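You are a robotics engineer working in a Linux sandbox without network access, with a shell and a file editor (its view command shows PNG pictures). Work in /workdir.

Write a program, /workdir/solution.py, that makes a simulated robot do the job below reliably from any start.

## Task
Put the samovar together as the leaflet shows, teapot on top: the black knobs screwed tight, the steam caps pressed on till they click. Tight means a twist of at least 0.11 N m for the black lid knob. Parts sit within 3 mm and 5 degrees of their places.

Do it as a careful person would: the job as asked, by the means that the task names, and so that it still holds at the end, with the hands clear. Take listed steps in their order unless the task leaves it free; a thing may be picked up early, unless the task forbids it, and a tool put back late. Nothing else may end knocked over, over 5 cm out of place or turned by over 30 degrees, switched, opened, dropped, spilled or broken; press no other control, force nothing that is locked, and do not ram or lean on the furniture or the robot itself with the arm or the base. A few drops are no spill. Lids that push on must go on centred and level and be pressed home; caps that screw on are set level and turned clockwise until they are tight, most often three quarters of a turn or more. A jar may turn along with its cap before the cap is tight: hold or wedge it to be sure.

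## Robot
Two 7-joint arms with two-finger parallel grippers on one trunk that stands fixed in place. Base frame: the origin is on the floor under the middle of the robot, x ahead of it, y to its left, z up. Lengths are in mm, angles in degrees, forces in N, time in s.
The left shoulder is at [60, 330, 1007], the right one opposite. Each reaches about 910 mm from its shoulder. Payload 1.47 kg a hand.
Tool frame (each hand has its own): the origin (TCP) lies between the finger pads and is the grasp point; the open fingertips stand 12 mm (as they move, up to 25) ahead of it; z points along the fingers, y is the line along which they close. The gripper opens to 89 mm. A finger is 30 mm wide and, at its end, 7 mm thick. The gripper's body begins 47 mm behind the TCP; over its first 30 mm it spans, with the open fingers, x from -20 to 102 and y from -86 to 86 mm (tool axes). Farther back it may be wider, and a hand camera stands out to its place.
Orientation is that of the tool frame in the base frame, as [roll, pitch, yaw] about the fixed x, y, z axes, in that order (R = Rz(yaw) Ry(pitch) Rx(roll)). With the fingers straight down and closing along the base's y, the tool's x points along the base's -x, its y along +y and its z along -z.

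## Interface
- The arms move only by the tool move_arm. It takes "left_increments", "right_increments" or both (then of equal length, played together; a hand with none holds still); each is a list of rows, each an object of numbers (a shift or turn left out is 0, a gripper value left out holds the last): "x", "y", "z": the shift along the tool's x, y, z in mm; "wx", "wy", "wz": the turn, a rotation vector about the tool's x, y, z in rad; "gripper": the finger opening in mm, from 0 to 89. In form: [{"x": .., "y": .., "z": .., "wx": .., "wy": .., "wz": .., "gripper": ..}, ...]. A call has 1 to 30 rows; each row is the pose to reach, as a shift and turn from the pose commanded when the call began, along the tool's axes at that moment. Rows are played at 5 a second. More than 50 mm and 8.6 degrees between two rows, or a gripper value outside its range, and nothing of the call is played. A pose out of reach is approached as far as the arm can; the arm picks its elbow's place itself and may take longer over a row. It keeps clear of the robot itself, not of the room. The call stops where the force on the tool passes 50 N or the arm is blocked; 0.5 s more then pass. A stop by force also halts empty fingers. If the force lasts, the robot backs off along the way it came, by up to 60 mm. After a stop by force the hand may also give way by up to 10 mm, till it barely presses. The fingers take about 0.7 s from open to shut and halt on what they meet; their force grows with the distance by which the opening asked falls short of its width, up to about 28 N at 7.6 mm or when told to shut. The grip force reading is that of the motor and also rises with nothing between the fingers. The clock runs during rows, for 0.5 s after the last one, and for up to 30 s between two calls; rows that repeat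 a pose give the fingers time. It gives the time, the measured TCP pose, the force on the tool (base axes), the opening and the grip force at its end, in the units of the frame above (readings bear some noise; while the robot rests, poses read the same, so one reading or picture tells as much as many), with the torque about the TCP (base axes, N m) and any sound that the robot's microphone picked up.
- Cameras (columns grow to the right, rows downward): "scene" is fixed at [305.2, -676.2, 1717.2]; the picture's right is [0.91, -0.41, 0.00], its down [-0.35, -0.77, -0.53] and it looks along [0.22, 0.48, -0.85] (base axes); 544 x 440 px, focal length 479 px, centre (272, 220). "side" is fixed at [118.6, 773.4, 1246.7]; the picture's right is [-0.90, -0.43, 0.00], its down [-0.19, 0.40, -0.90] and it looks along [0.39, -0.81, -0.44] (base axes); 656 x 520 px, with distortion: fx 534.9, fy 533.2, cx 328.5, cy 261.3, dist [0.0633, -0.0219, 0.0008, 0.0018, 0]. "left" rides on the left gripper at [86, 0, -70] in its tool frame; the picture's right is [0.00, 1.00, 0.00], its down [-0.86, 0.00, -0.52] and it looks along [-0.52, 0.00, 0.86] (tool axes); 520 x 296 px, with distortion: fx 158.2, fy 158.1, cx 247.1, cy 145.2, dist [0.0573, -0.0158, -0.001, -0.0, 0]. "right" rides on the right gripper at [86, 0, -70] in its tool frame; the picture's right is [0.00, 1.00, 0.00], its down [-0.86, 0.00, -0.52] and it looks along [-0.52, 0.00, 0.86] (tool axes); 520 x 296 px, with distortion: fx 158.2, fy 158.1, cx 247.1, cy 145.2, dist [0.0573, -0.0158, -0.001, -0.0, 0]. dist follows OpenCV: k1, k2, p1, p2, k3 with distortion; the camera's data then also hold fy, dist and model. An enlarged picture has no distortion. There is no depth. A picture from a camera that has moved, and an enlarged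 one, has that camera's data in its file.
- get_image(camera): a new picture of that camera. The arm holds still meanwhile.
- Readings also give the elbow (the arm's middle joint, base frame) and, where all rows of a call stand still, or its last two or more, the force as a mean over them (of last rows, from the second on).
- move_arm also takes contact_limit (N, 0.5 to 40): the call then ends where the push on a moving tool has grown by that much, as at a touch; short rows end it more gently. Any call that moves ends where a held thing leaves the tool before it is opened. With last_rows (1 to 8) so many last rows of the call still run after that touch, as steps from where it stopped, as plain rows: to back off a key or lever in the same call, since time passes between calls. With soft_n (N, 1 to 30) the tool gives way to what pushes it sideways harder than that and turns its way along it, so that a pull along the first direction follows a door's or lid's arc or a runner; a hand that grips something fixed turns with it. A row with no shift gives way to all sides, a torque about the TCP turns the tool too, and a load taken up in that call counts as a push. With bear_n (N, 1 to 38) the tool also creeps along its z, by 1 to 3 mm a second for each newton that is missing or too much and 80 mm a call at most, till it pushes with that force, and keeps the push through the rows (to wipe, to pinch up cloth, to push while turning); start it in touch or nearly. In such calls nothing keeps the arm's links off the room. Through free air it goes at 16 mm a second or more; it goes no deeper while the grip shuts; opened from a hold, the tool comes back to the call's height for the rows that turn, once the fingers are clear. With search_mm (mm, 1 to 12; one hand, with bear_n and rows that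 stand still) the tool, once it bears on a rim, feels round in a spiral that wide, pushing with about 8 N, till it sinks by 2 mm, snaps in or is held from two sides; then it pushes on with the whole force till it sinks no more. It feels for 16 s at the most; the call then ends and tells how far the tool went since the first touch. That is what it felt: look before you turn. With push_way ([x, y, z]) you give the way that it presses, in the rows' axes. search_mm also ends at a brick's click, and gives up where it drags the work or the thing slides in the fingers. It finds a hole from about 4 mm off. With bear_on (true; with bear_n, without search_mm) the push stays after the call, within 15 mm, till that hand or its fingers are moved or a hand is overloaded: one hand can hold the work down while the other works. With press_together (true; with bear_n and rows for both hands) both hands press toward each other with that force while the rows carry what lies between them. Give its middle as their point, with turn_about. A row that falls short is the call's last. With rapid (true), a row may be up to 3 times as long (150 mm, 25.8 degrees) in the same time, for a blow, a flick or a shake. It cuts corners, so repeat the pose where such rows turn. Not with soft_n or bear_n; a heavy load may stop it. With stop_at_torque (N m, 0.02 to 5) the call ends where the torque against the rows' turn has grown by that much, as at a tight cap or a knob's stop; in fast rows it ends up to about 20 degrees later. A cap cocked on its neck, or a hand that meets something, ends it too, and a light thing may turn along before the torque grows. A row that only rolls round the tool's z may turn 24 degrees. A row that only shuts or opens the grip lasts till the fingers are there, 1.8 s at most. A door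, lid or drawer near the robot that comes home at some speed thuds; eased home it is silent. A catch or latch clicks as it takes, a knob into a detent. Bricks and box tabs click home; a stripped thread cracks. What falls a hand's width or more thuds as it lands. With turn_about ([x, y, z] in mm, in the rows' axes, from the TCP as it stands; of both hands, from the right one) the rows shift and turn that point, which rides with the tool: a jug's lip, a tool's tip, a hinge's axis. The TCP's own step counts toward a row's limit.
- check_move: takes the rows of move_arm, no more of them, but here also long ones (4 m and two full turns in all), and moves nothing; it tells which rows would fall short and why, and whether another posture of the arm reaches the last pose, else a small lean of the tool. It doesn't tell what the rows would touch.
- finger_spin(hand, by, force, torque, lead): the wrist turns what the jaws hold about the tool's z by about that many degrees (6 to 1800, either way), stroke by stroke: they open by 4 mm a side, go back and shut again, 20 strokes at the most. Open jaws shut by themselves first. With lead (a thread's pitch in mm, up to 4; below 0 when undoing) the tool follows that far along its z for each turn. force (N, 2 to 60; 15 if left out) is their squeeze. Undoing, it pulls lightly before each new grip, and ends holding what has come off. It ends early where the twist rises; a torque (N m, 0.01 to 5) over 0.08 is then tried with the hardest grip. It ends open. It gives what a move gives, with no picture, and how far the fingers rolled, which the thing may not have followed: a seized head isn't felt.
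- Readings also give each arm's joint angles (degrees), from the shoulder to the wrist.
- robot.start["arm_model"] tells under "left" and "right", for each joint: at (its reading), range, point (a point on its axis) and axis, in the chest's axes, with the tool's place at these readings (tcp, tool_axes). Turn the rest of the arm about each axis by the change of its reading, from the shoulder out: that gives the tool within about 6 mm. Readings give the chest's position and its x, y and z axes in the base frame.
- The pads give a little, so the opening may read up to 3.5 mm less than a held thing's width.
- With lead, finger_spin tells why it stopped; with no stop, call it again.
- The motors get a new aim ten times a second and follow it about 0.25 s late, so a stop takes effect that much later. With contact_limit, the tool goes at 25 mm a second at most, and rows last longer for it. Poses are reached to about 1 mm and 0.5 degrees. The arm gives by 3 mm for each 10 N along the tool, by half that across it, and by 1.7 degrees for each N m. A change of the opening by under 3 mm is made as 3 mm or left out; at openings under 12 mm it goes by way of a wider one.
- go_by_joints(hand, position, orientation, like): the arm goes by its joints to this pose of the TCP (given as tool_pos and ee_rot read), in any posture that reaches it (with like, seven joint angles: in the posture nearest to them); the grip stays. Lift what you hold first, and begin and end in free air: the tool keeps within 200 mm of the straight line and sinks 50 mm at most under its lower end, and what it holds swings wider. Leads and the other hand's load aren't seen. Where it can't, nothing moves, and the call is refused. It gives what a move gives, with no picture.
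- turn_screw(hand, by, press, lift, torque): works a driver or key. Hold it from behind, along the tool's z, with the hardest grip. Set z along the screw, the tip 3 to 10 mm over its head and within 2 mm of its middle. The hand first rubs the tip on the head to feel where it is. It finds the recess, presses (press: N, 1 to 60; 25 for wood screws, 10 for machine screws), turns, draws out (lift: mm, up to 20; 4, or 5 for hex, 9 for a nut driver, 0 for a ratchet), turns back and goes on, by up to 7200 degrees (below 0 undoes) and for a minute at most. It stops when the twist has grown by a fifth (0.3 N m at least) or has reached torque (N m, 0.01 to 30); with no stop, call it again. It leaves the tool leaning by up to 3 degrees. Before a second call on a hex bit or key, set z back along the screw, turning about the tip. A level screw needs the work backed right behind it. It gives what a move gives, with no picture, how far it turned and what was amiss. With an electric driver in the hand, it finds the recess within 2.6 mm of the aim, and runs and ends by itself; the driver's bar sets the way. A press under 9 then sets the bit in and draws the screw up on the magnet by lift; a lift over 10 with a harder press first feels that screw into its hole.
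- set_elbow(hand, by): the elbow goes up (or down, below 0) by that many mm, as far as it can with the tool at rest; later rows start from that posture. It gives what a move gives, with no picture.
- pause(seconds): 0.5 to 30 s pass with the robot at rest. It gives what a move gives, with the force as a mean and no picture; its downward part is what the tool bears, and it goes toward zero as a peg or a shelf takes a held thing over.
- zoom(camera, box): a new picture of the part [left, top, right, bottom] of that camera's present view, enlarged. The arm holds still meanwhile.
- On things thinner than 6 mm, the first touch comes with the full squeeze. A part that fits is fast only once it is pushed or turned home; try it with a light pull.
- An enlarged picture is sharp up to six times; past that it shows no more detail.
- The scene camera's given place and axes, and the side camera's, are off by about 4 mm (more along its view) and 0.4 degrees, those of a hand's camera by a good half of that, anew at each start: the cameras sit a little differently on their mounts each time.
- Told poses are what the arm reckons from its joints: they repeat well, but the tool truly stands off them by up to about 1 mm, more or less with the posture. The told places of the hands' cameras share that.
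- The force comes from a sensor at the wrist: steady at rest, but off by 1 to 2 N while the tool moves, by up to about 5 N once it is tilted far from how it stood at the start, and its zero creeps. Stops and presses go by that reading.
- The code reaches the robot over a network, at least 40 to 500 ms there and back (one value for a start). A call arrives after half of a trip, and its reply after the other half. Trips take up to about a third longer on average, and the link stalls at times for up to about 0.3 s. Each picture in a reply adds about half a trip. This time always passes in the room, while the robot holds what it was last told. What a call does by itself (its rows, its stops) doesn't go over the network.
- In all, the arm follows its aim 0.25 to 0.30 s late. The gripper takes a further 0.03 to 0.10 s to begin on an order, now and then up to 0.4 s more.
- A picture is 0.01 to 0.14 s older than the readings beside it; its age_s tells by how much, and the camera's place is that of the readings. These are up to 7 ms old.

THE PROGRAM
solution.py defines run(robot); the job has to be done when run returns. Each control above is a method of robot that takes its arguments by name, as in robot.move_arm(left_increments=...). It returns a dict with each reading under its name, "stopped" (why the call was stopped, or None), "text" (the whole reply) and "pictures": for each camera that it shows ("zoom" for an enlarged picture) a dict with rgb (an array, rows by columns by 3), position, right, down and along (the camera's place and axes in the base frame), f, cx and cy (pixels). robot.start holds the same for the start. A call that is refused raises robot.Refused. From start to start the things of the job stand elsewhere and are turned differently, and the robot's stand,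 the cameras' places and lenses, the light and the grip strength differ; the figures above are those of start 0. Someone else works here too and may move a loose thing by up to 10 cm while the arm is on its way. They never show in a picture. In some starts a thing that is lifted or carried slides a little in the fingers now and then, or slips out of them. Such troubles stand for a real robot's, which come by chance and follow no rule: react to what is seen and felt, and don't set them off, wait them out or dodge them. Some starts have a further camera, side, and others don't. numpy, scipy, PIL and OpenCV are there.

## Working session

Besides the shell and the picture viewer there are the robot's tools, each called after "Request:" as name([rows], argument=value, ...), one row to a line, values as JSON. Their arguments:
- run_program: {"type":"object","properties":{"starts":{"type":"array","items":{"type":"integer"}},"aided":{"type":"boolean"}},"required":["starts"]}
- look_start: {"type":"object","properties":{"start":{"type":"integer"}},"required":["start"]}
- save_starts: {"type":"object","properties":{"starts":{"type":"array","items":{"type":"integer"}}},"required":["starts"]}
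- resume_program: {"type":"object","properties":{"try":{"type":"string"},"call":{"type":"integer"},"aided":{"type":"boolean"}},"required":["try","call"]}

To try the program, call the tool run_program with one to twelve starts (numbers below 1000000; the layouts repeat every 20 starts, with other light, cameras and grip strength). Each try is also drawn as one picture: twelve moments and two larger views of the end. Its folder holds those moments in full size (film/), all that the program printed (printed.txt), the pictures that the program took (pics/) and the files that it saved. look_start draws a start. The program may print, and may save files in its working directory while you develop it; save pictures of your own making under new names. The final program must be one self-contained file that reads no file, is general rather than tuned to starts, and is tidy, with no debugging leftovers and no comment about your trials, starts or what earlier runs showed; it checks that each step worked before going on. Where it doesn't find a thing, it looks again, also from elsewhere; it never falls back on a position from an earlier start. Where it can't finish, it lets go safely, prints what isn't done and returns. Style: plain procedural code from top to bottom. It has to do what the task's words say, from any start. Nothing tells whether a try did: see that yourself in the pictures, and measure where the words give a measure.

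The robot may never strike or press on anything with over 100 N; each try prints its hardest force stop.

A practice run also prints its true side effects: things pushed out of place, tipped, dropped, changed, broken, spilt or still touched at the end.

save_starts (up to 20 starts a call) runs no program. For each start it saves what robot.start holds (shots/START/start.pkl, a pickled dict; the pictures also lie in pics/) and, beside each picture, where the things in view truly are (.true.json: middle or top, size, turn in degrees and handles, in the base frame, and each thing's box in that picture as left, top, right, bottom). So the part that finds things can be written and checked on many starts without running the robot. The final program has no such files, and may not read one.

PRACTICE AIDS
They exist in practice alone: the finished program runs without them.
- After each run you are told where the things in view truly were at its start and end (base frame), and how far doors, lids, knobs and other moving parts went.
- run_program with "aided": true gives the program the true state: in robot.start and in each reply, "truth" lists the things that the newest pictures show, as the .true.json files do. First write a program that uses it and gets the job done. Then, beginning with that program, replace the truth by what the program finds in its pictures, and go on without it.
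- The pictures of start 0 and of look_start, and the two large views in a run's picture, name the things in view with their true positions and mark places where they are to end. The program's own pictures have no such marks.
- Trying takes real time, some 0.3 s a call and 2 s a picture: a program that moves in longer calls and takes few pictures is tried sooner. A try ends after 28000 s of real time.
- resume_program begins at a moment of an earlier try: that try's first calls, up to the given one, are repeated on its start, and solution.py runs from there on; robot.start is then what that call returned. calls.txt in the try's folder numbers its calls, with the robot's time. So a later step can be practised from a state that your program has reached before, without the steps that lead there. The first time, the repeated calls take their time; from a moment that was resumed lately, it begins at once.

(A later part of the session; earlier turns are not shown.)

View /workdir/runs/002_start0/pics/001_zoom.png

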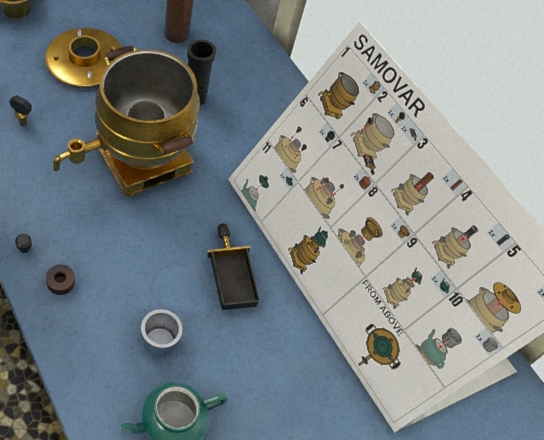

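View /workdir/runs/002_start0/pics/005_zoom.png

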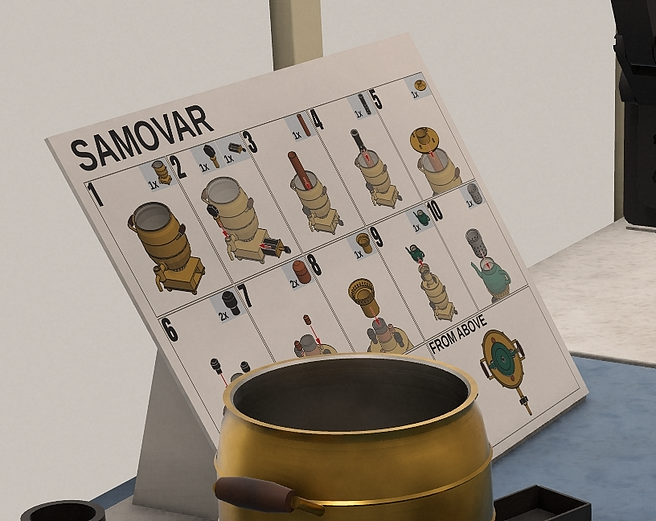

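View /workdir/runs/002_start0/pics/008_zoom.png

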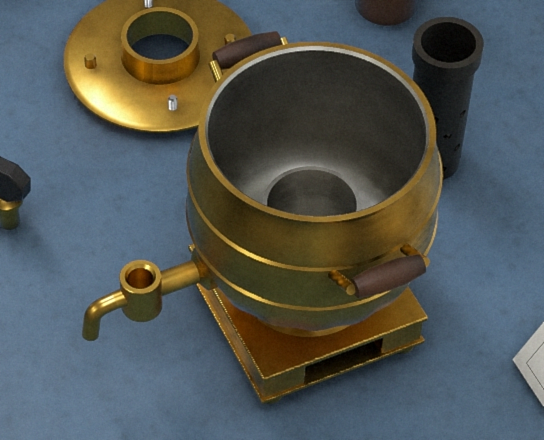

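View /workdir/runs/002_start0/pics/009_zoom.png

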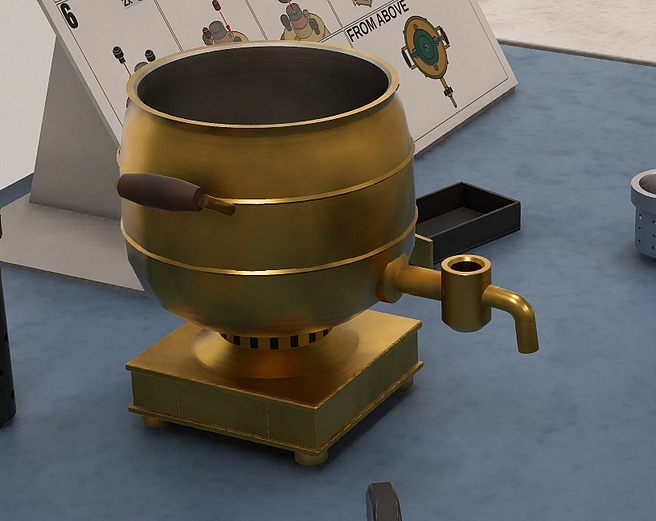

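View /workdir/runs/002_start0/film.png

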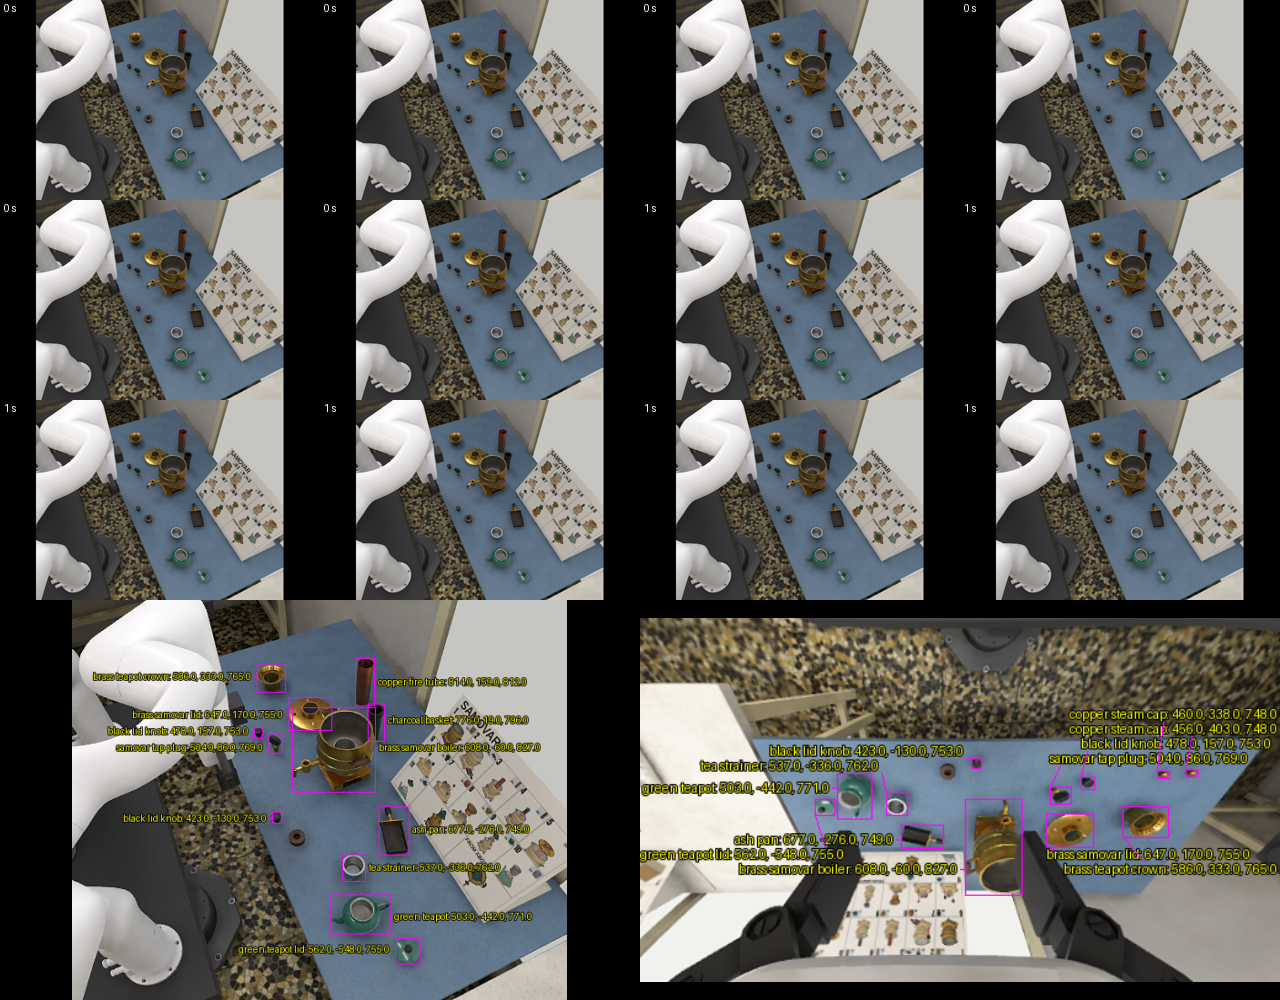

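```bash
cd /workdir; cat > t_over.py <<'EOF'
import pickle, json, glob, numpy as np
from PIL import Image
for s in range(20):
    st=pickle.load(open(f'shots/{s}/start.pkl','rb'))
    print('== start',s, list(st['pictures']), st['left_tool_pos'], st['right_tool_pos'], st['chest position'], st['chest axes'][0])
    for c in ('scene','side','left'):
        if c in st['pictures']:
            p=st['pictures'][c]; print('  ',c,p['rgb'].shape,p['position'],p['along'],p['f'],p.get('dist'))
    T={}
    for f in sorted(glob.glob(f'shots/{s}/pics/*.true.json')):
        for t in json.load(open(f))['things']:
            T[(t['name'],tuple(t['centre']))]=t
    for k in sorted(T):
        t=T[k]
        if s<4: print('     ',t['name'],t['centre'],t['size'],t['yaw'],t['tilt'],t['foot_top_z'])
for k in range(2):
    im=Image.new('RGB',(544*4,440*3))
    for i in range(12):
        s=k*12+i
        if s<20:
            st=pickle.load(open(f'shots/{s}/start.pkl','rb'))
            im.paste(Image.fromarray(st['pictures']['scene']['rgb']),(544*(i%4),440*(i//4)))
    im.save(f'pics/over{k}.png')
EOF
python3 t_over.py
```

```text
== start 0 ['scene', 'right', 'left', 'side'] [371.7, 124.6, 1094.0] [329.6, -211.4, 1143.2] [-0.2, 0.1, 1007.0] [1.0, 0.0004, 0.0]
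   scene (440, 544, 3) [ 305.2 -676.2 1717.2] [ 0.2173  0.4845 -0.8474] 479.0 None
   side (520, 656, 3) [ 118.6  773.4 1246.7] [ 0.3878 -0.8102 -0.4395] 534.9 [ 0.0633 -0.0219  0.0008  0.0018  0.    ]
   left (296, 520, 3) [ 286.3  125.3 1164.6] [ 0.5181  0.0013 -0.8554] 158.2 [ 0.0573 -0.0158 -0.001  -0.      0.    ]
      ash pan [677.0, -276.0, 749.0] [128.0, 60.0, 19.0] 72.0 0 [740.0, 759.0]
      black lid knob [423.0, -130.0, 753.0] [23.0, 23.0, 27.0] -43.0 0 [740.0, 767.0]
      black lid knob [478.0, 157.0, 753.0] [23.0, 23.0, 27.0] -10.0 0 [740.0, 767.0]
      brass samovar boiler [608.0, -60.0, 827.0] [195.0, 218.0, 175.0] -90.0 0 [740.0, 915.0]
      brass samovar lid [647.0, 170.0, 755.0] [132.0, 132.0, 30.0] -104.0 0 [740.0, 770.0]
      brass teapot crown [586.0, 333.0, 765.0] [85.0, 83.0, 50.0] -65.0 0 [740.0, 790.0]
      charcoal basket [776.0, 19.0, 796.0] [43.0, 43.0, 112.0] -9.0 0 [740.0, 852.0]
      copper fire tube [814.0, 159.0, 812.0] [44.0, 44.0, 145.0] 115.0 0 [740.0, 885.0]
      copper steam cap [456.0, 403.0, 748.0] [16.0, 16.0, 15.0] 154.0 0 [740.0, 755.0]
      copper steam cap [460.0, 338.0, 748.0] [16.0, 16.0, 15.0] -59.0 0 [740.0, 755.0]
      green teapot [503.0, -442.0, 771.0] [141.0, 85.0, 63.0] -6.0 0 [740.0, 803.0]
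      green teapot lid [562.0, -548.0, 755.0] [53.0, 53.0, 30.0] 47.0 0 [740.0, 770.0]
      samovar tap plug [504.0, 86.0, 769.0] [36.0, 22.0, 58.0] 126.0 0 [740.0, 798.0]
      tea strainer [537.0, -336.0, 762.0] [53.0, 53.0, 44.0] -159.0 0 [740.0, 784.0]
== start 1 ['scene', 'right', 'left', 'side'] [380.1, 94.3, 1123.9] [434.4, -310.1, 1046.0] [0.0, 0.0, 1007.2] [1.0, 0.0004, 0.0]
   scene (440, 544, 3) [  46.3  860.6 1130.6] [ 0.4546 -0.8544 -0.2518] 526.0 None
   side (520, 656, 3) [  77.5 -967.6 1130.5] [ 0.5069  0.8017 -0.3169] 669.1 [ 0.0633 -0.0219  0.0008  0.0018  0.    ]
   left (296, 520, 3) [ 294.5   93.8 1194.4] [ 5.185e-01  8.000e-04 -8.552e-01] 158.2 [ 0.0573 -0.0158 -0.001  -0.      0.    ]
      ash pan [585.0, -435.0, 749.0] [128.0, 60.0, 19.0] 107.0 0 [740.0, 759.0]
      black lid knob [368.0, 24.0, 753.0] [23.0, 23.0, 27.0] -179.0 0 [740.0, 767.0]
      black lid knob [397.0, -201.0, 753.0] [23.0, 23.0, 27.0] 180.0 0 [740.0, 767.0]
      brass samovar boiler [508.0, -60.0, 827.0] [195.0, 218.0, 175.0] -90.0 0 [740.0, 915.0]
      brass samovar lid [467.0, 156.0, 755.0] [132.0, 132.0, 30.0] 74.0 0 [740.0, 770.0]
      brass teapot crown [648.0, 386.0, 765.0] [85.0, 83.0, 50.0] -127.0 0 [740.0, 790.0]
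      charcoal basket [453.0, 340.0, 796.0] [43.0, 43.0, 112.0] 76.0 0 [740.0, 852.0]
      copper fire tube [708.0, 126.0, 812.0] [44.0, 44.0, 145.0] -171.0 0 [740.0, 885.0]
      copper steam cap [343.0, 209.0, 748.0] [16.0, 16.0, 15.0] -80.0 0 [740.0, 755.0]
      copper steam cap [380.0, 291.0, 748.0] [16.0, 16.0, 15.0] 68.0 0 [740.0, 755.0]
      green teapot [466.0, -313.0, 771.0] [141.0, 85.0, 63.0] -102.0 0 [740.0, 803.0]
      green teapot lid [327.0, -327.0, 755.0] [53.0, 53.0, 30.0] -152.0 0 [740.0, 770.0]
      samovar leaflet [744.0, -390.0, 873.0] [420.0, 193.0, 265.0] -90.0 0 [740.0, 1005.0]
      samovar tap plug [666.0, -87.0, 769.0] [36.0, 22.0, 58.0] 86.0 0 [740.0, 798.0]
      tea strainer [361.0, -502.0, 762.0] [53.0, 53.0, 44.0] 40.0 0 [740.0, 784.0]
== start 2 ['scene', 'right', 'left', 'side'] [333.4, 205.1, 1129.3] [429.9, -171.2, 1043.0] [-0.0, -0.1, 1007.0] [1.0, 0.0004, 0.0]
   scene (440, 544, 3) [ 123.2  871.1 1516.6] [ 0.3041 -0.6897 -0.6571] 504.7 None
   side (520, 656, 3) [  41.7 -875.3 1182. ] [ 0.4873  0.8056 -0.337 ] 689.1 [ 0.0633 -0.0219  0.0008  0.0018  0.    ]
   left (296, 520, 3) [ 247.6  205.9 1199.7] [ 0.5177  0.0019 -0.8556] 158.2 [ 0.0573 -0.0158 -0.001  -0.      0.    ]
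      ash pan [510.0, -173.0, 749.0] [128.0, 60.0, 19.0] -81.0 0 [740.0, 759.0]
      black lid knob [283.0, 188.0, 753.0] [23.0, 23.0, 27.0] -175.0 0 [740.0, 767.0]
      black lid knob [356.0, 434.0, 753.0] [23.0, 23.0, 27.0] 7.0 0 [740.0, 767.0]
      brass samovar boiler [458.0, 40.0, 827.0] [195.0, 218.0, 175.0] -90.0 0 [740.0, 915.0]
      brass samovar lid [507.0, 252.0, 755.0] [132.0, 132.0, 30.0] 17.0 0 [740.0, 770.0]
      brass teapot crown [488.0, 516.0, 765.0] [85.0, 83.0, 50.0] -90.0 0 [740.0, 790.0]
      charcoal basket [681.0, 127.0, 796.0] [43.0, 43.0, 112.0] 132.0 0 [740.0, 852.0]
      copper fire tube [313.0, 331.0, 812.0] [44.0, 44.0, 145.0] -76.0 0 [740.0, 885.0]
      copper steam cap [395.0, 234.0, 748.0] [16.0, 16.0, 15.0] 43.0 0 [740.0, 755.0]
      copper steam cap [664.0, 315.0, 748.0] [16.0, 16.0, 15.0] 50.0 0 [740.0, 755.0]
      green teapot [337.0, -267.0, 771.0] [141.0, 85.0, 63.0] 0.0 0 [740.0, 803.0]
      green teapot lid [282.0, -32.0, 755.0] [53.0, 53.0, 30.0] -87.0 0 [740.0, 770.0]
      samovar leaflet [694.0, -290.0, 873.0] [420.0, 193.0, 265.0] -90.0 0 [740.0, 1005.0]
      samovar tap plug [444.0, -397.0, 769.0] [36.0, 22.0, 58.0] -26.0 0 [740.0, 798.0]
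      tea strainer [500.0, -328.0, 762.0] [53.0, 53.0, 44.0] -82.0 0 [740.0, 784.0]
== start 3 ['scene', 'right', 'left', 'side'] [383.1, 81.6, 1066.8] [402.9, -314.4, 1047.6] [-0.0, -0.1, 1007.0] [1.0, 0.0004, 0.0]
   scene (440, 544, 3) [ 633.7  616.4 1625.8] [-0.181 -0.599 -0.78 ] 411.0 None
   side (520, 656, 3) [ 146.2 -974.8 1282.3] [ 0.2753  0.836  -0.4747] 561.1 [ 0.0633 -0.0219  0.0008  0.0018  0.    ]
   left (296, 520, 3) [ 297.5   81.1 1137.3] [ 5.164e-01 -5.000e-04 -8.563e-01] 158.2 [ 0.0573 -0.0158 -0.001  -0.      0.    ]
      ash pan [480.0, -336.0, 749.0] [128.0, 60.0, 19.0] 170.0 0 [740.0, 759.0]
      black lid knob [573.0, 194.0, 753.0] [23.0, 23.0, 27.0] 113.0 0 [740.0, 767.0]
      black lid knob [664.0, 64.0, 753.0] [23.0, 23.0, 27.0] -133.0 0 [740.0, 767.0]
      brass samovar boiler [458.0, -60.0, 827.0] [195.0, 218.0, 175.0] -90.0 0 [740.0, 915.0]
      brass samovar lid [356.0, 197.0, 755.0] [132.0, 132.0, 30.0] -88.0 0 [740.0, 770.0]
      brass teapot crown [621.0, 290.0, 765.0] [85.0, 83.0, 50.0] 11.0 0 [740.0, 790.0]
      charcoal basket [669.0, 134.0, 796.0] [43.0, 43.0, 112.0] 70.0 0 [740.0, 852.0]
      copper fire tube [525.0, 389.0, 812.0] [44.0, 44.0, 145.0] -17.0 0 [740.0, 885.0]
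      copper steam cap [272.0, 35.0, 748.0] [16.0, 16.0, 15.0] 14.0 0 [740.0, 755.0]
      copper steam cap [601.0, 365.0, 748.0] [16.0, 16.0, 15.0] -99.0 0 [740.0, 755.0]
      green teapot [306.0, -420.0, 771.0] [141.0, 85.0, 63.0] 40.0 0 [740.0, 803.0]
      green teapot lid [299.0, -101.0, 755.0] [53.0, 53.0, 30.0] -2.0 0 [740.0, 770.0]
      samovar leaflet [694.0, -390.0, 873.0] [420.0, 193.0, 265.0] -90.0 0 [740.0, 1005.0]
      samovar tap plug [502.0, -451.0, 769.0] [36.0, 22.0, 58.0] 29.0 0 [740.0, 798.0]
      tea strainer [441.0, -520.0, 762.0] [53.0, 53.0, 44.0] -7.0 0 [740.0, 784.0]
== start 4 ['scene', 'right', 'left', 'side'] [409.7, 215.3, 1083.8] [375.9, -109.3, 1135.1] [-0.1, -0.1, 1006.8] [1.0, 0.0, 0.0]
   scene (440, 544, 3) [ 718.   751.9 1609.7] [-0.2553 -0.6074 -0.7523] 443.7 None
   side (520, 656, 3) [-208.7 1161.9 1231.9] [ 0.538  -0.7952 -0.2797] 689.1 [ 0.0633 -0.0219  0.0008  0.0018  0.    ]
   left (296, 520, 3) [ 324.7  215.2 1154.3] [ 5.186e-01  3.000e-04 -8.550e-01] 158.2 [ 0.0573 -0.0158 -0.001  -0.      0.    ]
== start 5 ['scene', 'right', 'left', 'side'] [363.3, 144.8, 1101.7] [353.1, -169.8, 1127.3] [0.1, -0.1, 1007.0] [1.0, 0.0, 0.0]
   scene (440, 544, 3) [ 181.6 -845.5 1516.1] [ 0.3314  0.712  -0.619 ] 571.0 None
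   side (520, 656, 3) [ -69.5  922.3 1295.7] [ 0.5218 -0.7516 -0.4036] 678.3 [ 0.0633 -0.0219  0.0008  0.0018  0.    ]
   left (296, 520, 3) [ 276.9  144.5 1172.2] [ 0.5165  0.     -0.8563] 158.2 [ 0.0573 -0.0158 -0.001  -0.      0.    ]
== start 6 ['scene', 'right', 'left', 'side'] [369.5, 278.5, 1121.8] [390.2, -34.1, 1081.1] [0.1, -0.0, 1006.9] [1.0, 0.0004, 0.0]
   scene (440, 544, 3) [ 384.   691.  1697.4] [-0.0331 -0.5471 -0.8364] 408.7 None
   side (520, 656, 3) [ 217.3 -921.  1210.1] [ 0.2894  0.8861 -0.362 ] 618.0 [ 0.0633 -0.0219  0.0008  0.0018  0.    ]
   left (296, 520, 3) [ 284.5  278.4 1192.3] [ 0.5175  0.0018 -0.8557] 158.2 [ 0.0573 -0.0158 -0.001  -0.      0.    ]
== start 7 ['scene', 'right', 'left', 'side'] [367.6, 135.0, 1130.2] [414.6, -206.0, 1053.0] [-0.0, -0.1, 1007.0] [1.0, 0.0004, 0.0]
   scene (440, 544, 3) [ 646.2  658.7 1579.5] [-0.2823 -0.6233 -0.7293] 467.8 None
   side (520, 656, 3) [ -23.5 -875.9 1226.6] [ 0.496   0.7876 -0.3655] 646.5 [ 0.0633 -0.0219  0.0008  0.0018  0.    ]
   left (296, 520, 3) [ 280.8  135.2 1200.7] [ 0.5175 -0.0024 -0.8557] 158.2 [ 0.0573 -0.0158 -0.001  -0.      0.    ]
== start 8 ['scene', 'right', 'left', 'side'] [376.8, 107.1, 1082.0] [389.7, -249.0, 1108.0] [0.1, -0.1, 1006.8] [1.0, 0.0004, 0.0]
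   scene (440, 544, 3) [ 734.5 -579.3 1732.4] [-0.2427  0.4087 -0.8798] 433.4 None
   side (520, 656, 3) [ 168.6 -878.4 1350.8] [ 0.3813  0.777  -0.5009] 620.9 [ 0.0633 -0.0219  0.0008  0.0018  0.    ]
   left (296, 520, 3) [ 291.8  106.7 1152.5] [ 0.518   0.0027 -0.8554] 158.2 [ 0.0573 -0.0158 -0.001  -0.      0.    ]
== start 9 ['scene', 'right', 'left', 'side'] [358.6, 157.3, 1092.6] [412.9, -208.4, 1082.0] [-0.1, 0.1, 1006.8] [1.0, 0.0004, 0.0]
   scene (440, 544, 3) [ 680.1  842.  1902.8] [-0.1709 -0.6114 -0.7727] 603.6 None
   side (520, 656, 3) [  75.3 -954.5 1339.8] [ 0.5232  0.7139 -0.4654] 656.1 [ 0.0633 -0.0219  0.0008  0.0018  0.    ]
   left (296, 520, 3) [ 271.8  157.7 1163.1] [ 5.168e-01 -1.000e-04 -8.561e-01] 158.2 [ 0.0573 -0.0158 -0.001  -0.      0.    ]
== start 10 ['scene', 'right', 'left', 'side'] [387.0, 59.0, 1076.4] [416.2, -334.5, 1047.4] [0.0, 0.0, 1006.8] [1.0, 0.0004, 0.0]
   scene (440, 544, 3) [ 601.5  725.4 1995.7] [-0.1926 -0.5179 -0.8335] 550.2 None
   side (520, 656, 3) [  90.3 -968.9 1299.8] [ 0.3335  0.8358 -0.4362] 638.6 [ 0.0633 -0.0219  0.0008  0.0018  0.    ]
   left (296, 520, 3) [ 302.3   59.5 1147. ] [ 0.5177  0.0016 -0.8556] 158.2 [ 0.0573 -0.0158 -0.001  -0.      0.    ]
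== start 11 ['scene', 'right', 'left', 'side'] [372.3, 122.8, 1105.8] [393.6, -243.4, 1047.2] [-0.1, 0.1, 1007.0] [1.0, 0.0004, 0.0]
   scene (440, 544, 3) [-3.33e+01  8.00e-01  1.49e+03] [ 0.5189  0.0064 -0.8548] 264.4 None
   side (520, 656, 3) [ 387.8  938.1 1344.6] [ 0.0083 -0.8502 -0.5265] 526.5 [ 0.0633 -0.0219  0.0008  0.0018  0.    ]
   left (296, 520, 3) [ 286.4  121.9 1176.2] [ 0.5165  0.0015 -0.8563] 158.2 [ 0.0573 -0.0158 -0.001  -0.      0.    ]
== start 12 ['scene', 'right', 'left', 'side'] [421.8, 189.4, 1076.2] [375.7, -109.5, 1142.2] [0.0, 0.1, 1006.9] [1.0, 0.0, 0.0]
   scene (440, 544, 3) [ 649.7  484.2 1766.3] [-0.3691 -0.4192 -0.8295] 430.1 None
   side (520, 656, 3) [  82.1 -219.6 1889.1] [ 0.3058  0.18   -0.9349] 507.6 [ 0.0633 -0.0219  0.0008  0.0018  0.    ]
   left (296, 520, 3) [ 336.2  189.2 1146.3] [ 0.5176 -0.0039 -0.8556] 158.2 [ 0.0573 -0.0158 -0.001  -0.      0.    ]
== start 13 ['scene', 'right', 'left', 'side'] [433.1, 162.8, 1045.9] [409.5, -216.3, 1074.5] [0.0, 0.0, 1006.9] [1.0, 0.0004, 0.0]
   scene (440, 544, 3) [ 778.4 -614.4 1617.1] [-0.2635  0.5092 -0.8193] 445.0 None
   side (520, 656, 3) [ 234.9 -878.1 1165.2] [ 0.3381  0.8897 -0.3067] 582.1 [ 0.0633 -0.0219  0.0008  0.0018  0.    ]
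   left (296, 520, 3) [ 347.   162.8 1116.2] [ 0.5171  0.0017 -0.856 ] 158.2 [ 0.0573 -0.0158 -0.001  -0.      0.    ]
== start 14 ['scene', 'right', 'left', 'side'] [402.0, 230.1, 1092.1] [368.0, -133.6, 1129.6] [-0.0, 0.0, 1007.1] [1.0, 0.0004, 0.0]
   scene (440, 544, 3) [ 786.4  507.5 1714.4] [-0.3229 -0.4548 -0.83  ] 463.5 None
   side (520, 656, 3) [ 193.3 -967.7 1282.7] [ 0.3305  0.8488 -0.4128] 576.2 [ 0.0633 -0.0219  0.0008  0.0018  0.    ]
   left (296, 520, 3) [ 316.2  230.3 1162.3] [ 0.5184  0.0052 -0.8551] 158.2 [ 0.0573 -0.0158 -0.001  -0.      0.    ]
== start 15 ['scene', 'right', 'left', 'side'] [404.6, 224.2, 1058.7] [376.6, -107.5, 1141.5] [-0.1, 0.0, 1006.9] [1.0, 0.0, 0.0]
   scene (440, 544, 3) [-100.2  386.4 1694.4] [ 0.4816 -0.3775 -0.7909] 508.4 None
   side (520, 656, 3) [  140.2 -1047.   1144.1] [ 0.3762  0.8779 -0.2962] 628.8 [ 0.0633 -0.0219  0.0008  0.0018  0.    ]
   left (296, 520, 3) [ 319.1  225.1 1128.9] [ 0.5181 -0.0026 -0.8553] 158.2 [ 0.0573 -0.0158 -0.001  -0.      0.    ]
== start 16 ['scene', 'right', 'left', 'side'] [384.5, 76.6, 1107.0] [409.6, -213.8, 1039.6] [-0.1, 0.1, 1006.9] [1.0, 0.0004, 0.0]
   scene (440, 544, 3) [ 463.6  970.2 1860.2] [ 0.0044 -0.6713 -0.7412] 570.4 None
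   side (520, 656, 3) [-5.0000e-01  8.1020e+02  1.2144e+03] [ 0.505  -0.7713 -0.3875] 568.8 [ 0.0633 -0.0219  0.0008  0.0018  0.    ]
   left (296, 520, 3) [ 299.5   76.8 1177. ] [ 5.167e-01  1.000e-04 -8.562e-01] 158.2 [ 0.0573 -0.0158 -0.001  -0.      0.    ]
== start 17 ['scene', 'right', 'left', 'side'] [420.3, 193.4, 1085.0] [431.7, -166.7, 1060.2] [-0.2, -0.1, 1007.1] [1.0, 0.0004, 0.0]
   scene (440, 544, 3) [ 537.3  744.4 1497. ] [-0.1561 -0.714  -0.6825] 484.8 None
   side (520, 656, 3) [  66.2 -874.4 1318.4] [ 0.4032  0.7997 -0.4449] 657.7 [ 0.0633 -0.0219  0.0008  0.0018  0.    ]
   left (296, 520, 3) [ 335.1  194.2 1155.5] [ 0.5168  0.0014 -0.8561] 158.2 [ 0.0573 -0.0158 -0.001  -0.      0.    ]
== start 18 ['scene', 'right', 'left', 'side'] [440.5, 304.6, 1036.4] [386.5, -63.4, 1068.3] [0.1, -0.1, 1007.1] [1.0, 0.0004, 0.0]
   scene (440, 544, 3) [  -3.7 -748.9 1244.2] [ 0.5616  0.7174 -0.4122] 564.4 None
   side (520, 656, 3) [-135.8  800.2 1244.3] [ 0.6725 -0.6304 -0.3877] 637.8 [ 0.0633 -0.0219  0.0008  0.0018  0.    ]
   left (296, 520, 3) [ 355.3  303.8 1106.8] [ 0.52   -0.     -0.8542] 158.2 [ 0.0573 -0.0158 -0.001  -0.      0.    ]
== start 19 ['scene', 'right', 'left', 'side'] [362.7, 148.4, 1134.8] [350.3, -175.0, 1128.7] [-0.0, -0.0, 1007.0] [1.0, 0.0, 0.0]
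   scene (440, 544, 3) [  147.7 -1024.1  1729.1] [ 0.3027  0.7133 -0.6321] 604.4 None
   side (520, 656, 3) [  44.8  931.7 1165.2] [ 0.4489 -0.8429 -0.2965] 675.7 [ 0.0633 -0.0219  0.0008  0.0018  0.    ]
   left (296, 520, 3) [ 277.1  149.2 1205.5] [ 5.181e-01 -8.000e-04 -8.553e-01] 158.2 [ 0.0573 -0.0158 -0.001  -0.      0.    ]
```

View /workdir/pics/over0.png

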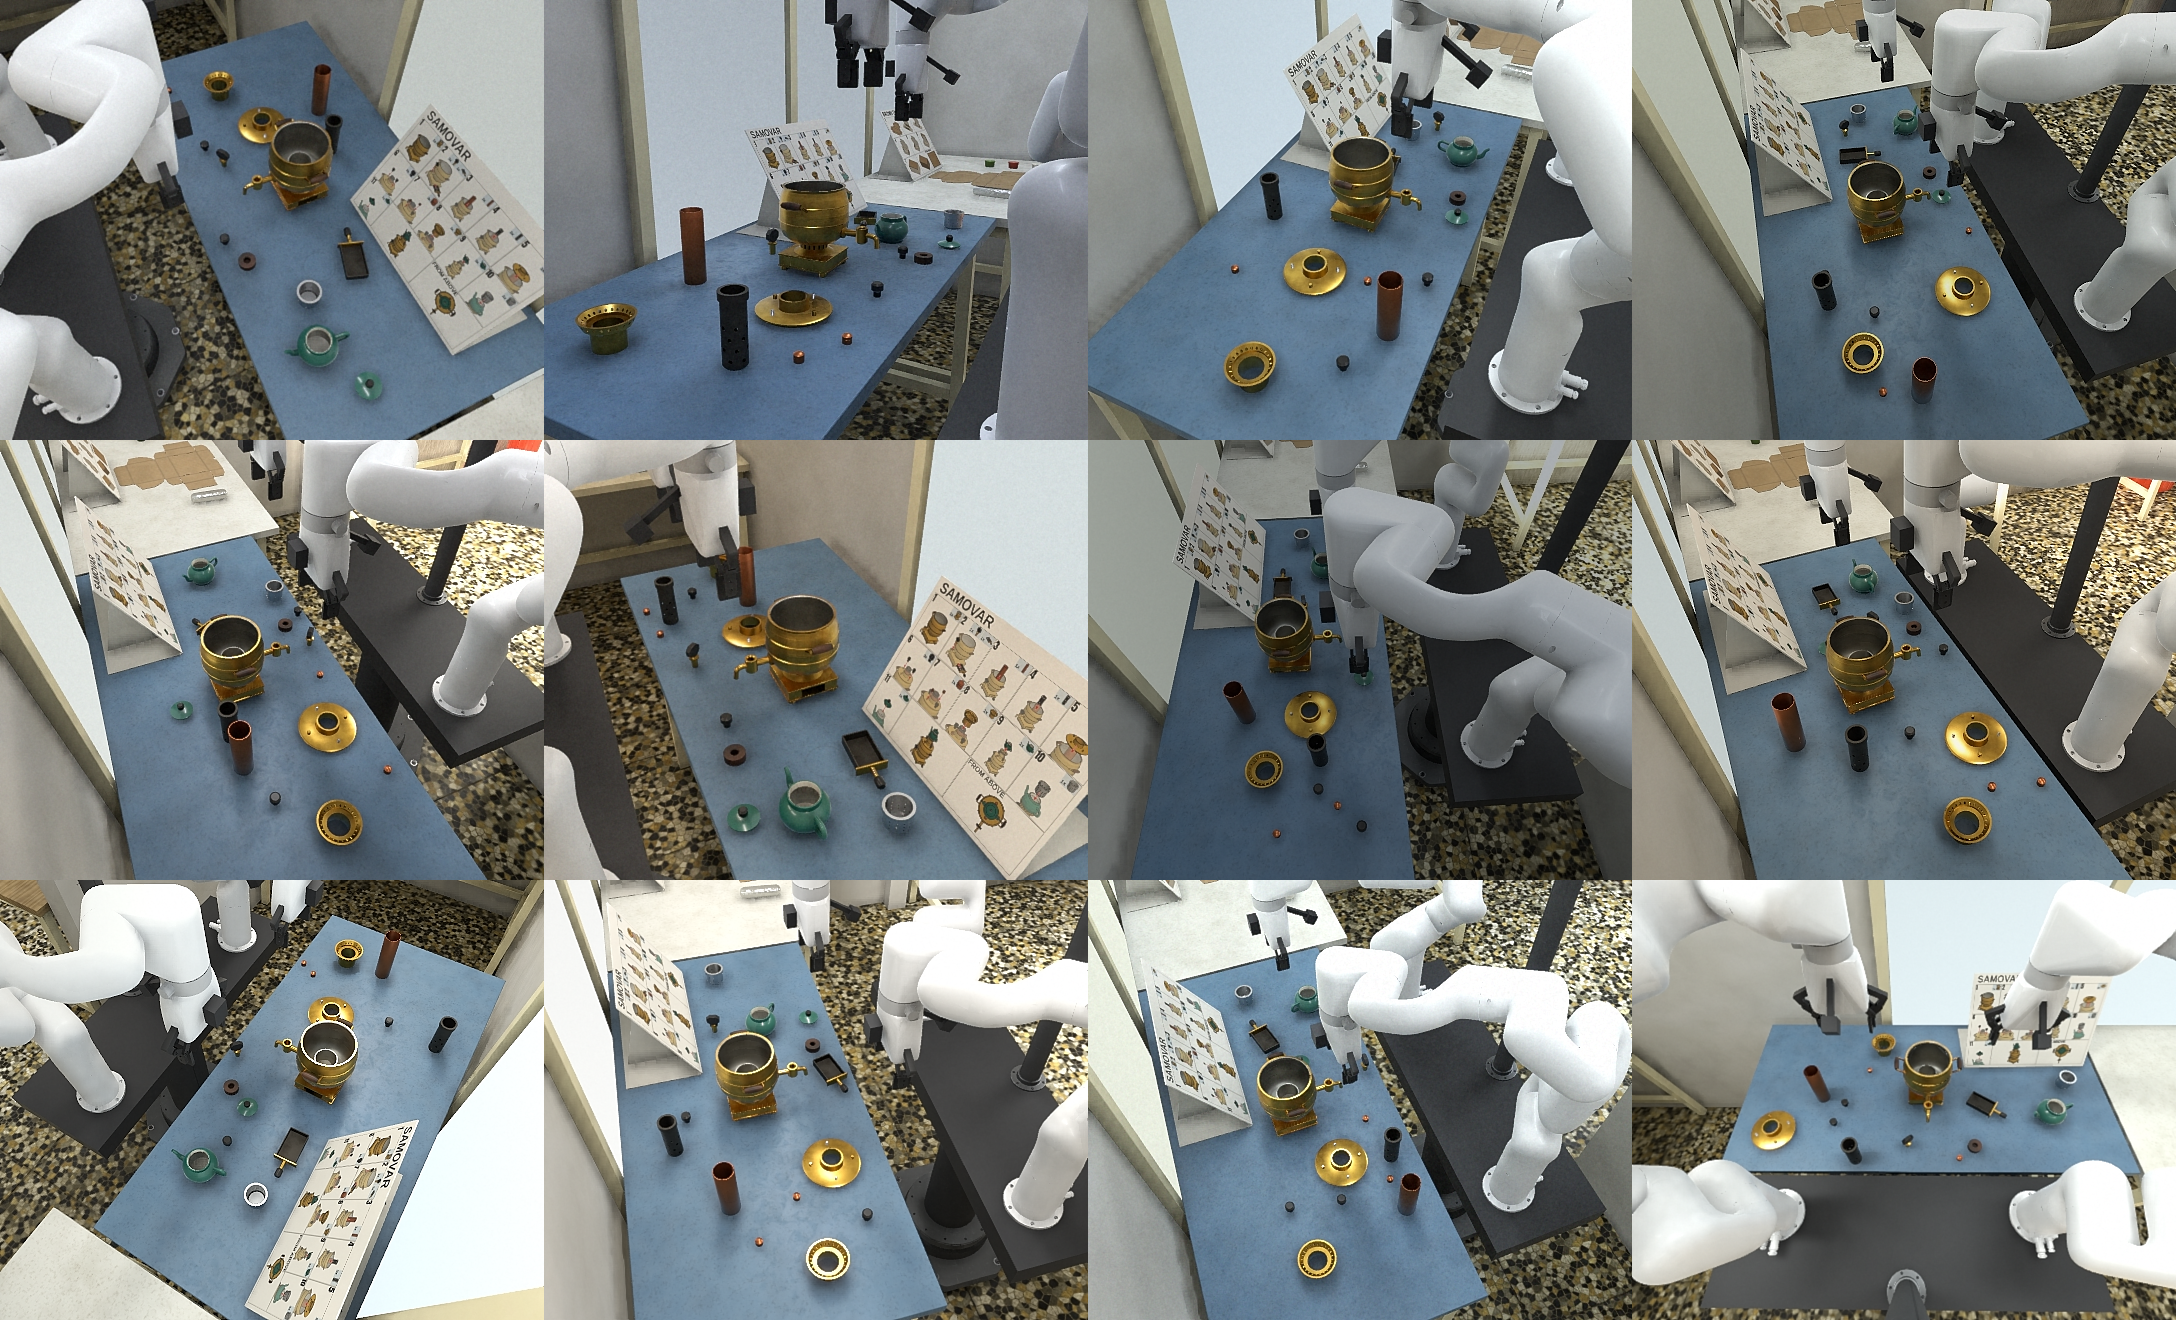

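View /workdir/pics/over1.png

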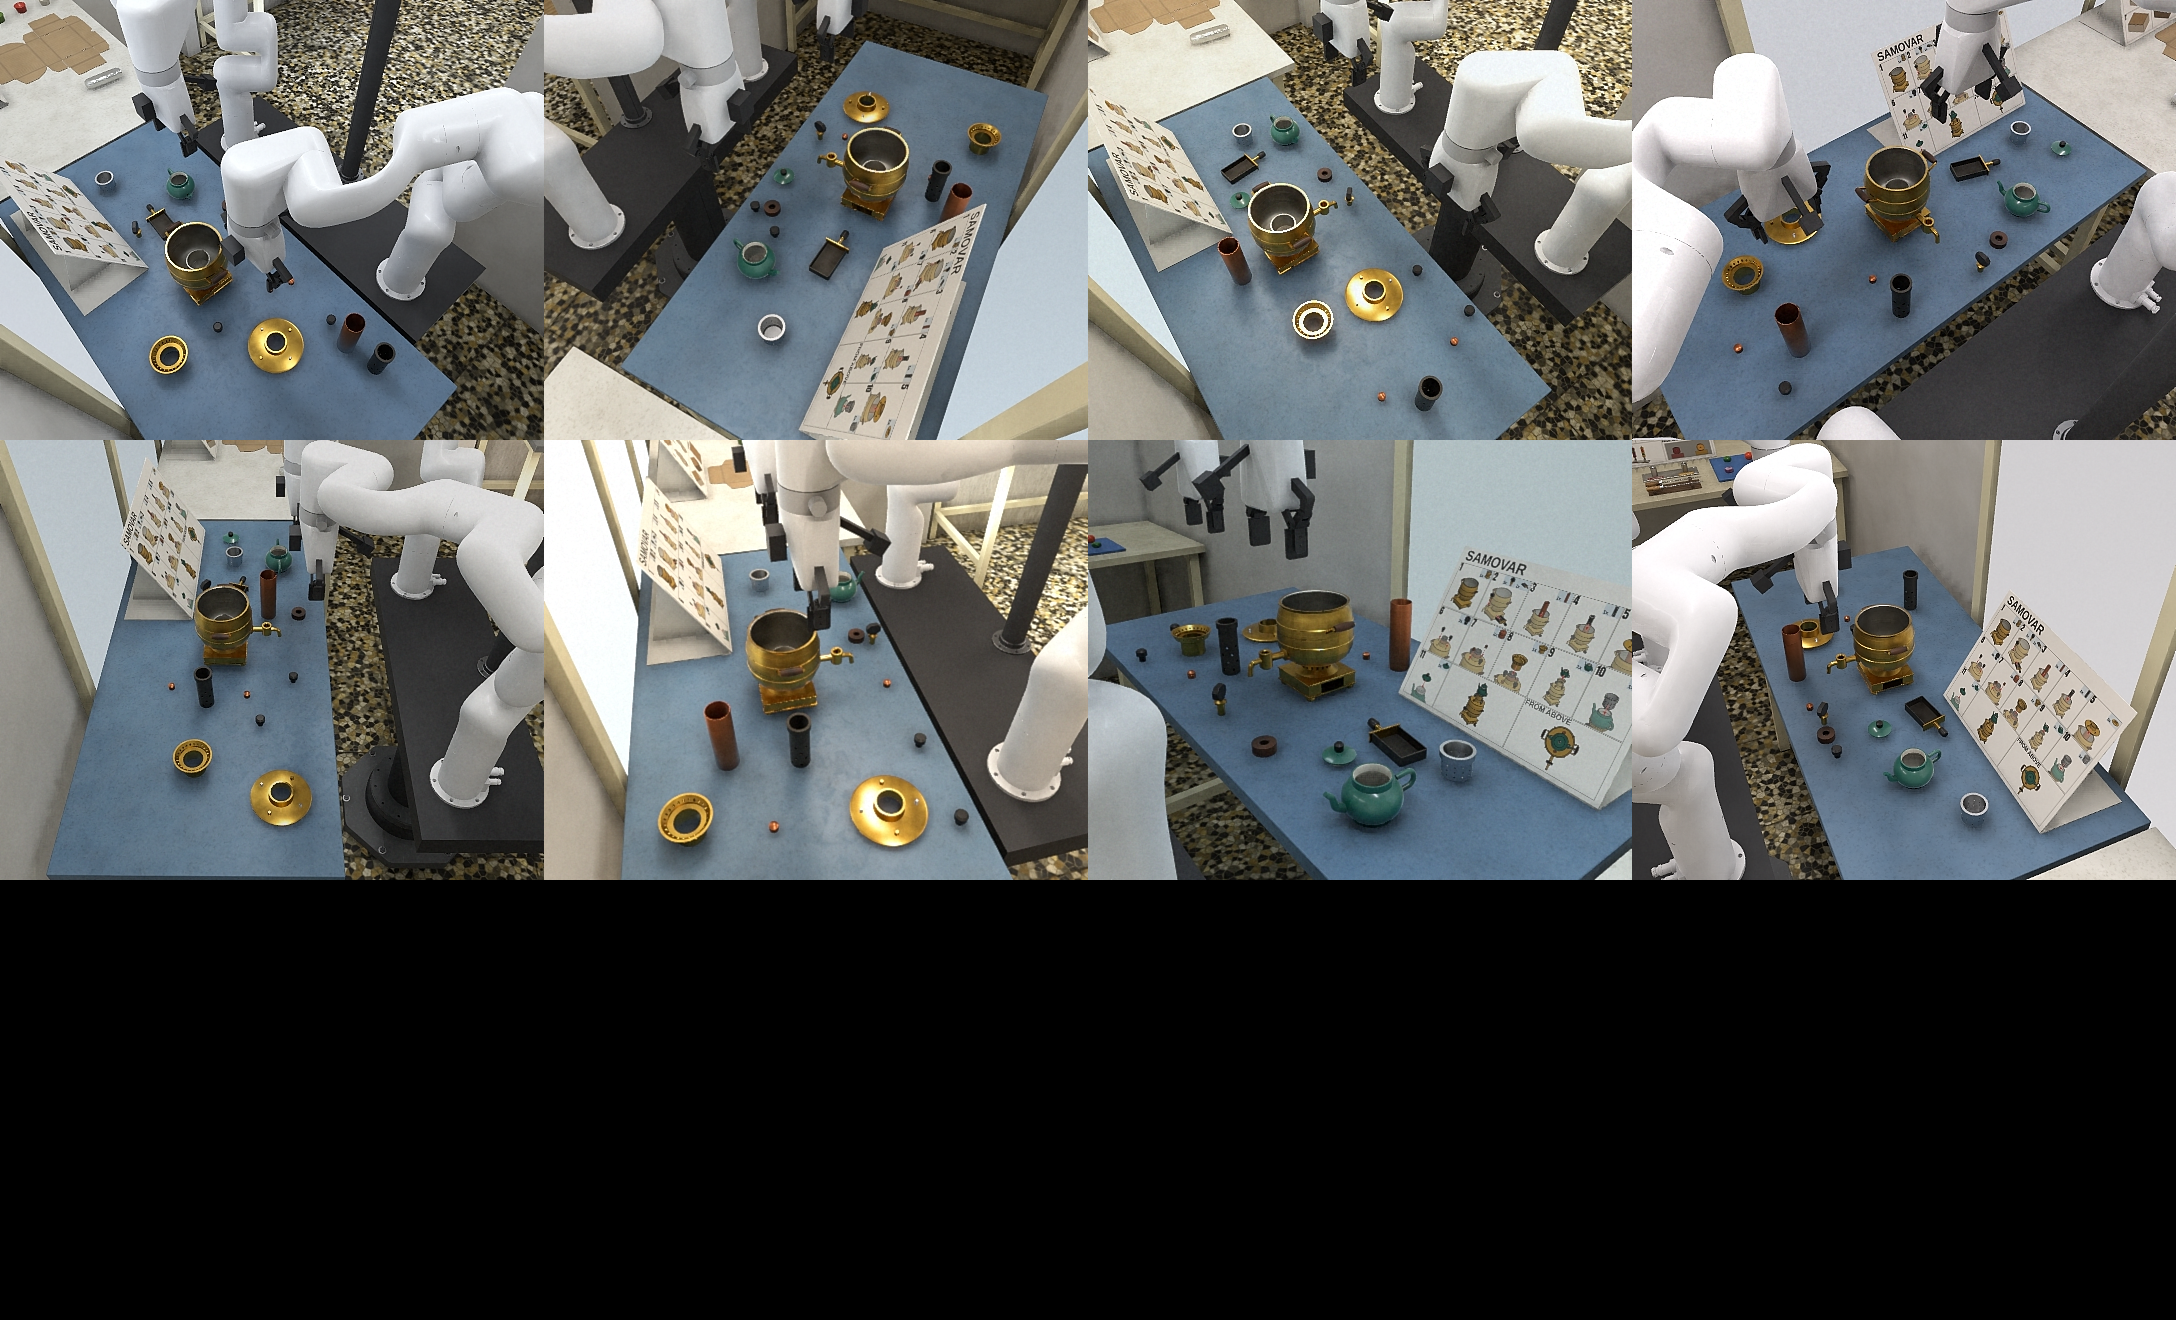

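```bash
cd /workdir; cat > t_lay.py <<'EOF'
import pickle, json, glob, numpy as np
A={}
for s in range(20):
    T={}
    for f in sorted(glob.glob(f'shots/{s}/pics/*.true.json')):
        for t in json.load(open(f))['things']:
            T[(t['name'],tuple(t['centre']))]=t
    b=[t for t in T.values() if 'boiler' in t['name']][0]
    l=[t for t in T.values() if 'leaflet' in t['name']]
    print(s,len(T),b['centre'],b['yaw'],b['foot_top_z'],[(x['centre'],x['yaw']) for x in l])
    for t in T.values():
        A.setdefault(t['name'],[]).append(t['centre'][:2]+[t['centre'][0]-b['centre'][0],t['centre'][1]-b['centre'][1],t['tilt']]+t['size'])
for k,v in A.items():
    v=np.array(v); print(k,len(v),v.min(0),v.max(0))
EOF
python3 t_lay.py
cat > solution.py <<'EOF'
import numpy as np
from PIL import Image
import cv2
def run(robot):
    # leaflet mosaic
    p=robot.start['pictures']['scene']
    tiles=[]
    for y in (130,200,270,340):
        for x in (310,380,450):
            r=robot.zoom(camera='scene',box=[x,y,x+94,y+76])
    print(r['text'])
EOF
```

```text
0 14 [608.0, -60.0, 827.0] -90.0 [740.0, 915.0] []
1 15 [508.0, -60.0, 827.0] -90.0 [740.0, 915.0] [([744.0, -390.0, 873.0], -90.0)]
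2 15 [458.0, 40.0, 827.0] -90.0 [740.0, 915.0] [([694.0, -290.0, 873.0], -90.0)]
3 15 [458.0, -60.0, 827.0] -90.0 [740.0, 915.0] [([694.0, -390.0, 873.0], -90.0)]
4 14 [508.0, 90.0, 827.0] -90.0 [740.0, 915.0] []
5 14 [508.0, -10.0, 827.0] -90.0 [740.0, 915.0] []
6 14 [508.0, 40.0, 827.0] -90.0 [740.0, 915.0] []
7 15 [408.0, -10.0, 827.0] -90.0 [740.0, 915.0] [([639.0, -339.0, 873.0], -91.0)]
8 14 [508.0, -10.0, 827.0] -90.0 [740.0, 915.0] []
9 14 [558.0, -110.0, 827.0] -90.0 [740.0, 915.0] []
10 15 [458.0, -60.0, 827.0] -90.0 [740.0, 915.0] [([692.0, -277.0, 873.0], -91.0)]
11 15 [408.0, -60.0, 827.0] -90.0 [740.0, 915.0] [([646.0, -410.0, 873.0], -89.0)]
12 14 [408.0, -10.0, 827.0] -90.0 [740.0, 915.0] []
13 15 [558.0, 40.0, 827.0] -90.0 [740.0, 915.0] [([781.0, -288.0, 873.0], -89.0)]
14 14 [558.0, -60.0, 827.0] -90.0 [740.0, 915.0] []
15 14 [458.0, -60.0, 827.0] -90.0 [740.0, 915.0] []
16 14 [558.0, -60.0, 827.0] -90.0 [740.0, 915.0] []
17 15 [408.0, 40.0, 827.0] -90.0 [740.0, 915.0] [([637.0, -324.0, 873.0], -91.0)]
18 14 [508.0, 90.0, 827.0] -90.0 [740.0, 915.0] []
19 14 [508.0, 40.0, 827.0] -90.0 [740.0, 915.0] []
ash pan 20 [ 376. -435. -182. -375.    0.  128.   60.   19.] [ 677. -111.   77.  -26.    0.  128.   60.   19.]
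samovar tap plug 20 [ 218. -451. -201. -437.    0.   36.   22.   58.] [666. 167. 158. 147.   0.  36.  22.  58.]
copper fire tube 20 [ 294. -204. -162. -144.    0.   44.   44.  145.] [814. 425. 230. 449.   0.  44.  44. 145.]
charcoal basket 20 [ 212.  -11. -196.   76.    0.   43.   43.  112.] [793. 435. 258. 466.   0.  43.  43. 112.]
brass samovar lid 20 [ 276.  118. -132.  180.    0.  132.  132.   30.] [647. 410. 177. 470.   0. 132. 132.  30.]
brass teapot crown 20 [396.  84. -96. 120.   0.  85.  83.  50.] [787. 516. 247. 510.   0.  85.  83.  50.]
green teapot 20 [ 241. -444. -167. -431.    0.  141.   85.   63.] [ 518. -248.   -6. -241.    0.  141.   85.   63.]
tea strainer 20 [ 239. -591. -180. -481.    0.   53.   53.   44.] [ 607. -179.   69. -225.    0.   53.   53.   44.]
green teapot lid 20 [ 242. -554. -188. -494.    0.   53.   53.   30.] [689. 123. 203.  83.   0.  53.  53.  30.]
black lid knob 40 [ 215. -286. -211. -276.    0.   23.   23.   27.] [756. 518. 206. 465.   0.  23.  23.  27.]
copper steam cap 40 [ 212. -152. -206.  -92.    0.   16.   16.   15.] [725. 506. 206. 466.   0.  16.  16.  15.]
brass samovar boiler 20 [ 408. -110.    0.    0.    0.  195.  218.  175.] [608.  90.   0.   0.   0. 195. 218. 175.]
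samovar leaflet 8 [ 637. -410.  223. -364.    0.  420.  193.  265.] [ 781. -277.  238. -217.    0.  420.  193.  265.]
```

Request:
run_program(starts=[5])

```text
start 5: the program ran to its end; ended at 5 s after 12 calls; force stops 0; side effects: none; picture: runs/003_start5/film.png
truly, at the start (base frame, mm): ash pan middle [559.0, -261.0, 749.0], turned -96.0 degrees; samovar tap plug middle [356.0, 137.0, 769.0], turned 40.0 degrees; copper fire tube middle [546.0, 332.0, 812.0], turned -97.0 degrees; charcoal basket middle [350.0, 330.0, 796.0], turned -82.0 degrees; brass samovar lid middle [507.0, 204.0, 755.0], turned -115.0 degrees; brass teapot crown middle [524.0, 500.0, 765.0], turned -177.0 degrees; green teapot middle [411.0, -322.0, 771.0], turned -87.0 degrees; tea strainer middle [541.0, -391.0, 762.0], turned -65.0 degrees; green teapot lid middle [320.0, -284.0, 755.0], turned 0.0 degrees; black lid knob middle [362.0, -66.0, 753.0], turned -2.0 degrees; black lid knob middle [426.0, 410.0, 753.0], turned -79.0 degrees; copper steam cap middle [313.0, 278.0, 748.0], turned 54.0 degrees; copper steam cap middle [304.0, 385.0, 748.0], turned 11.0 degrees; brass samovar boiler middle [508.0, -10.0, 827.0], turned -90.0 degrees
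truly, at the end (base frame, mm): ash pan middle [559.0, -261.0, 749.0], turned -96.0 degrees; samovar tap plug middle [356.0, 137.0, 769.0], turned 40.0 degrees; copper fire tube middle [546.0, 332.0, 812.0], turned -97.0 degrees; charcoal basket middle [350.0, 330.0, 796.0], turned -82.0 degrees; brass samovar lid middle [507.0, 204.0, 755.0], turned -115.0 degrees; brass teapot crown middle [524.0, 500.0, 765.0], turned -177.0 degrees; green teapot middle [411.0, -322.0, 771.0], turned -87.0 degrees; tea strainer middle [541.0, -391.0, 762.0], turned -65.0 degrees; green teapot lid middle [320.0, -284.0, 755.0], turned 0.0 degrees; black lid knob middle [362.0, -66.0, 753.0], turned -2.0 degrees; black lid knob middle [426.0, 410.0, 753.0], turned -79.0 degrees; copper steam cap middle [313.0, 278.0, 748.0], turned 54.0 degrees; copper steam cap middle [304.0, 385.0, 748.0], turned 11.0 degrees; brass samovar boiler middle [508.0, -10.0, 827.0], turned -90.0 degrees
5.79 times; it has an f, cx and cy of its own
```

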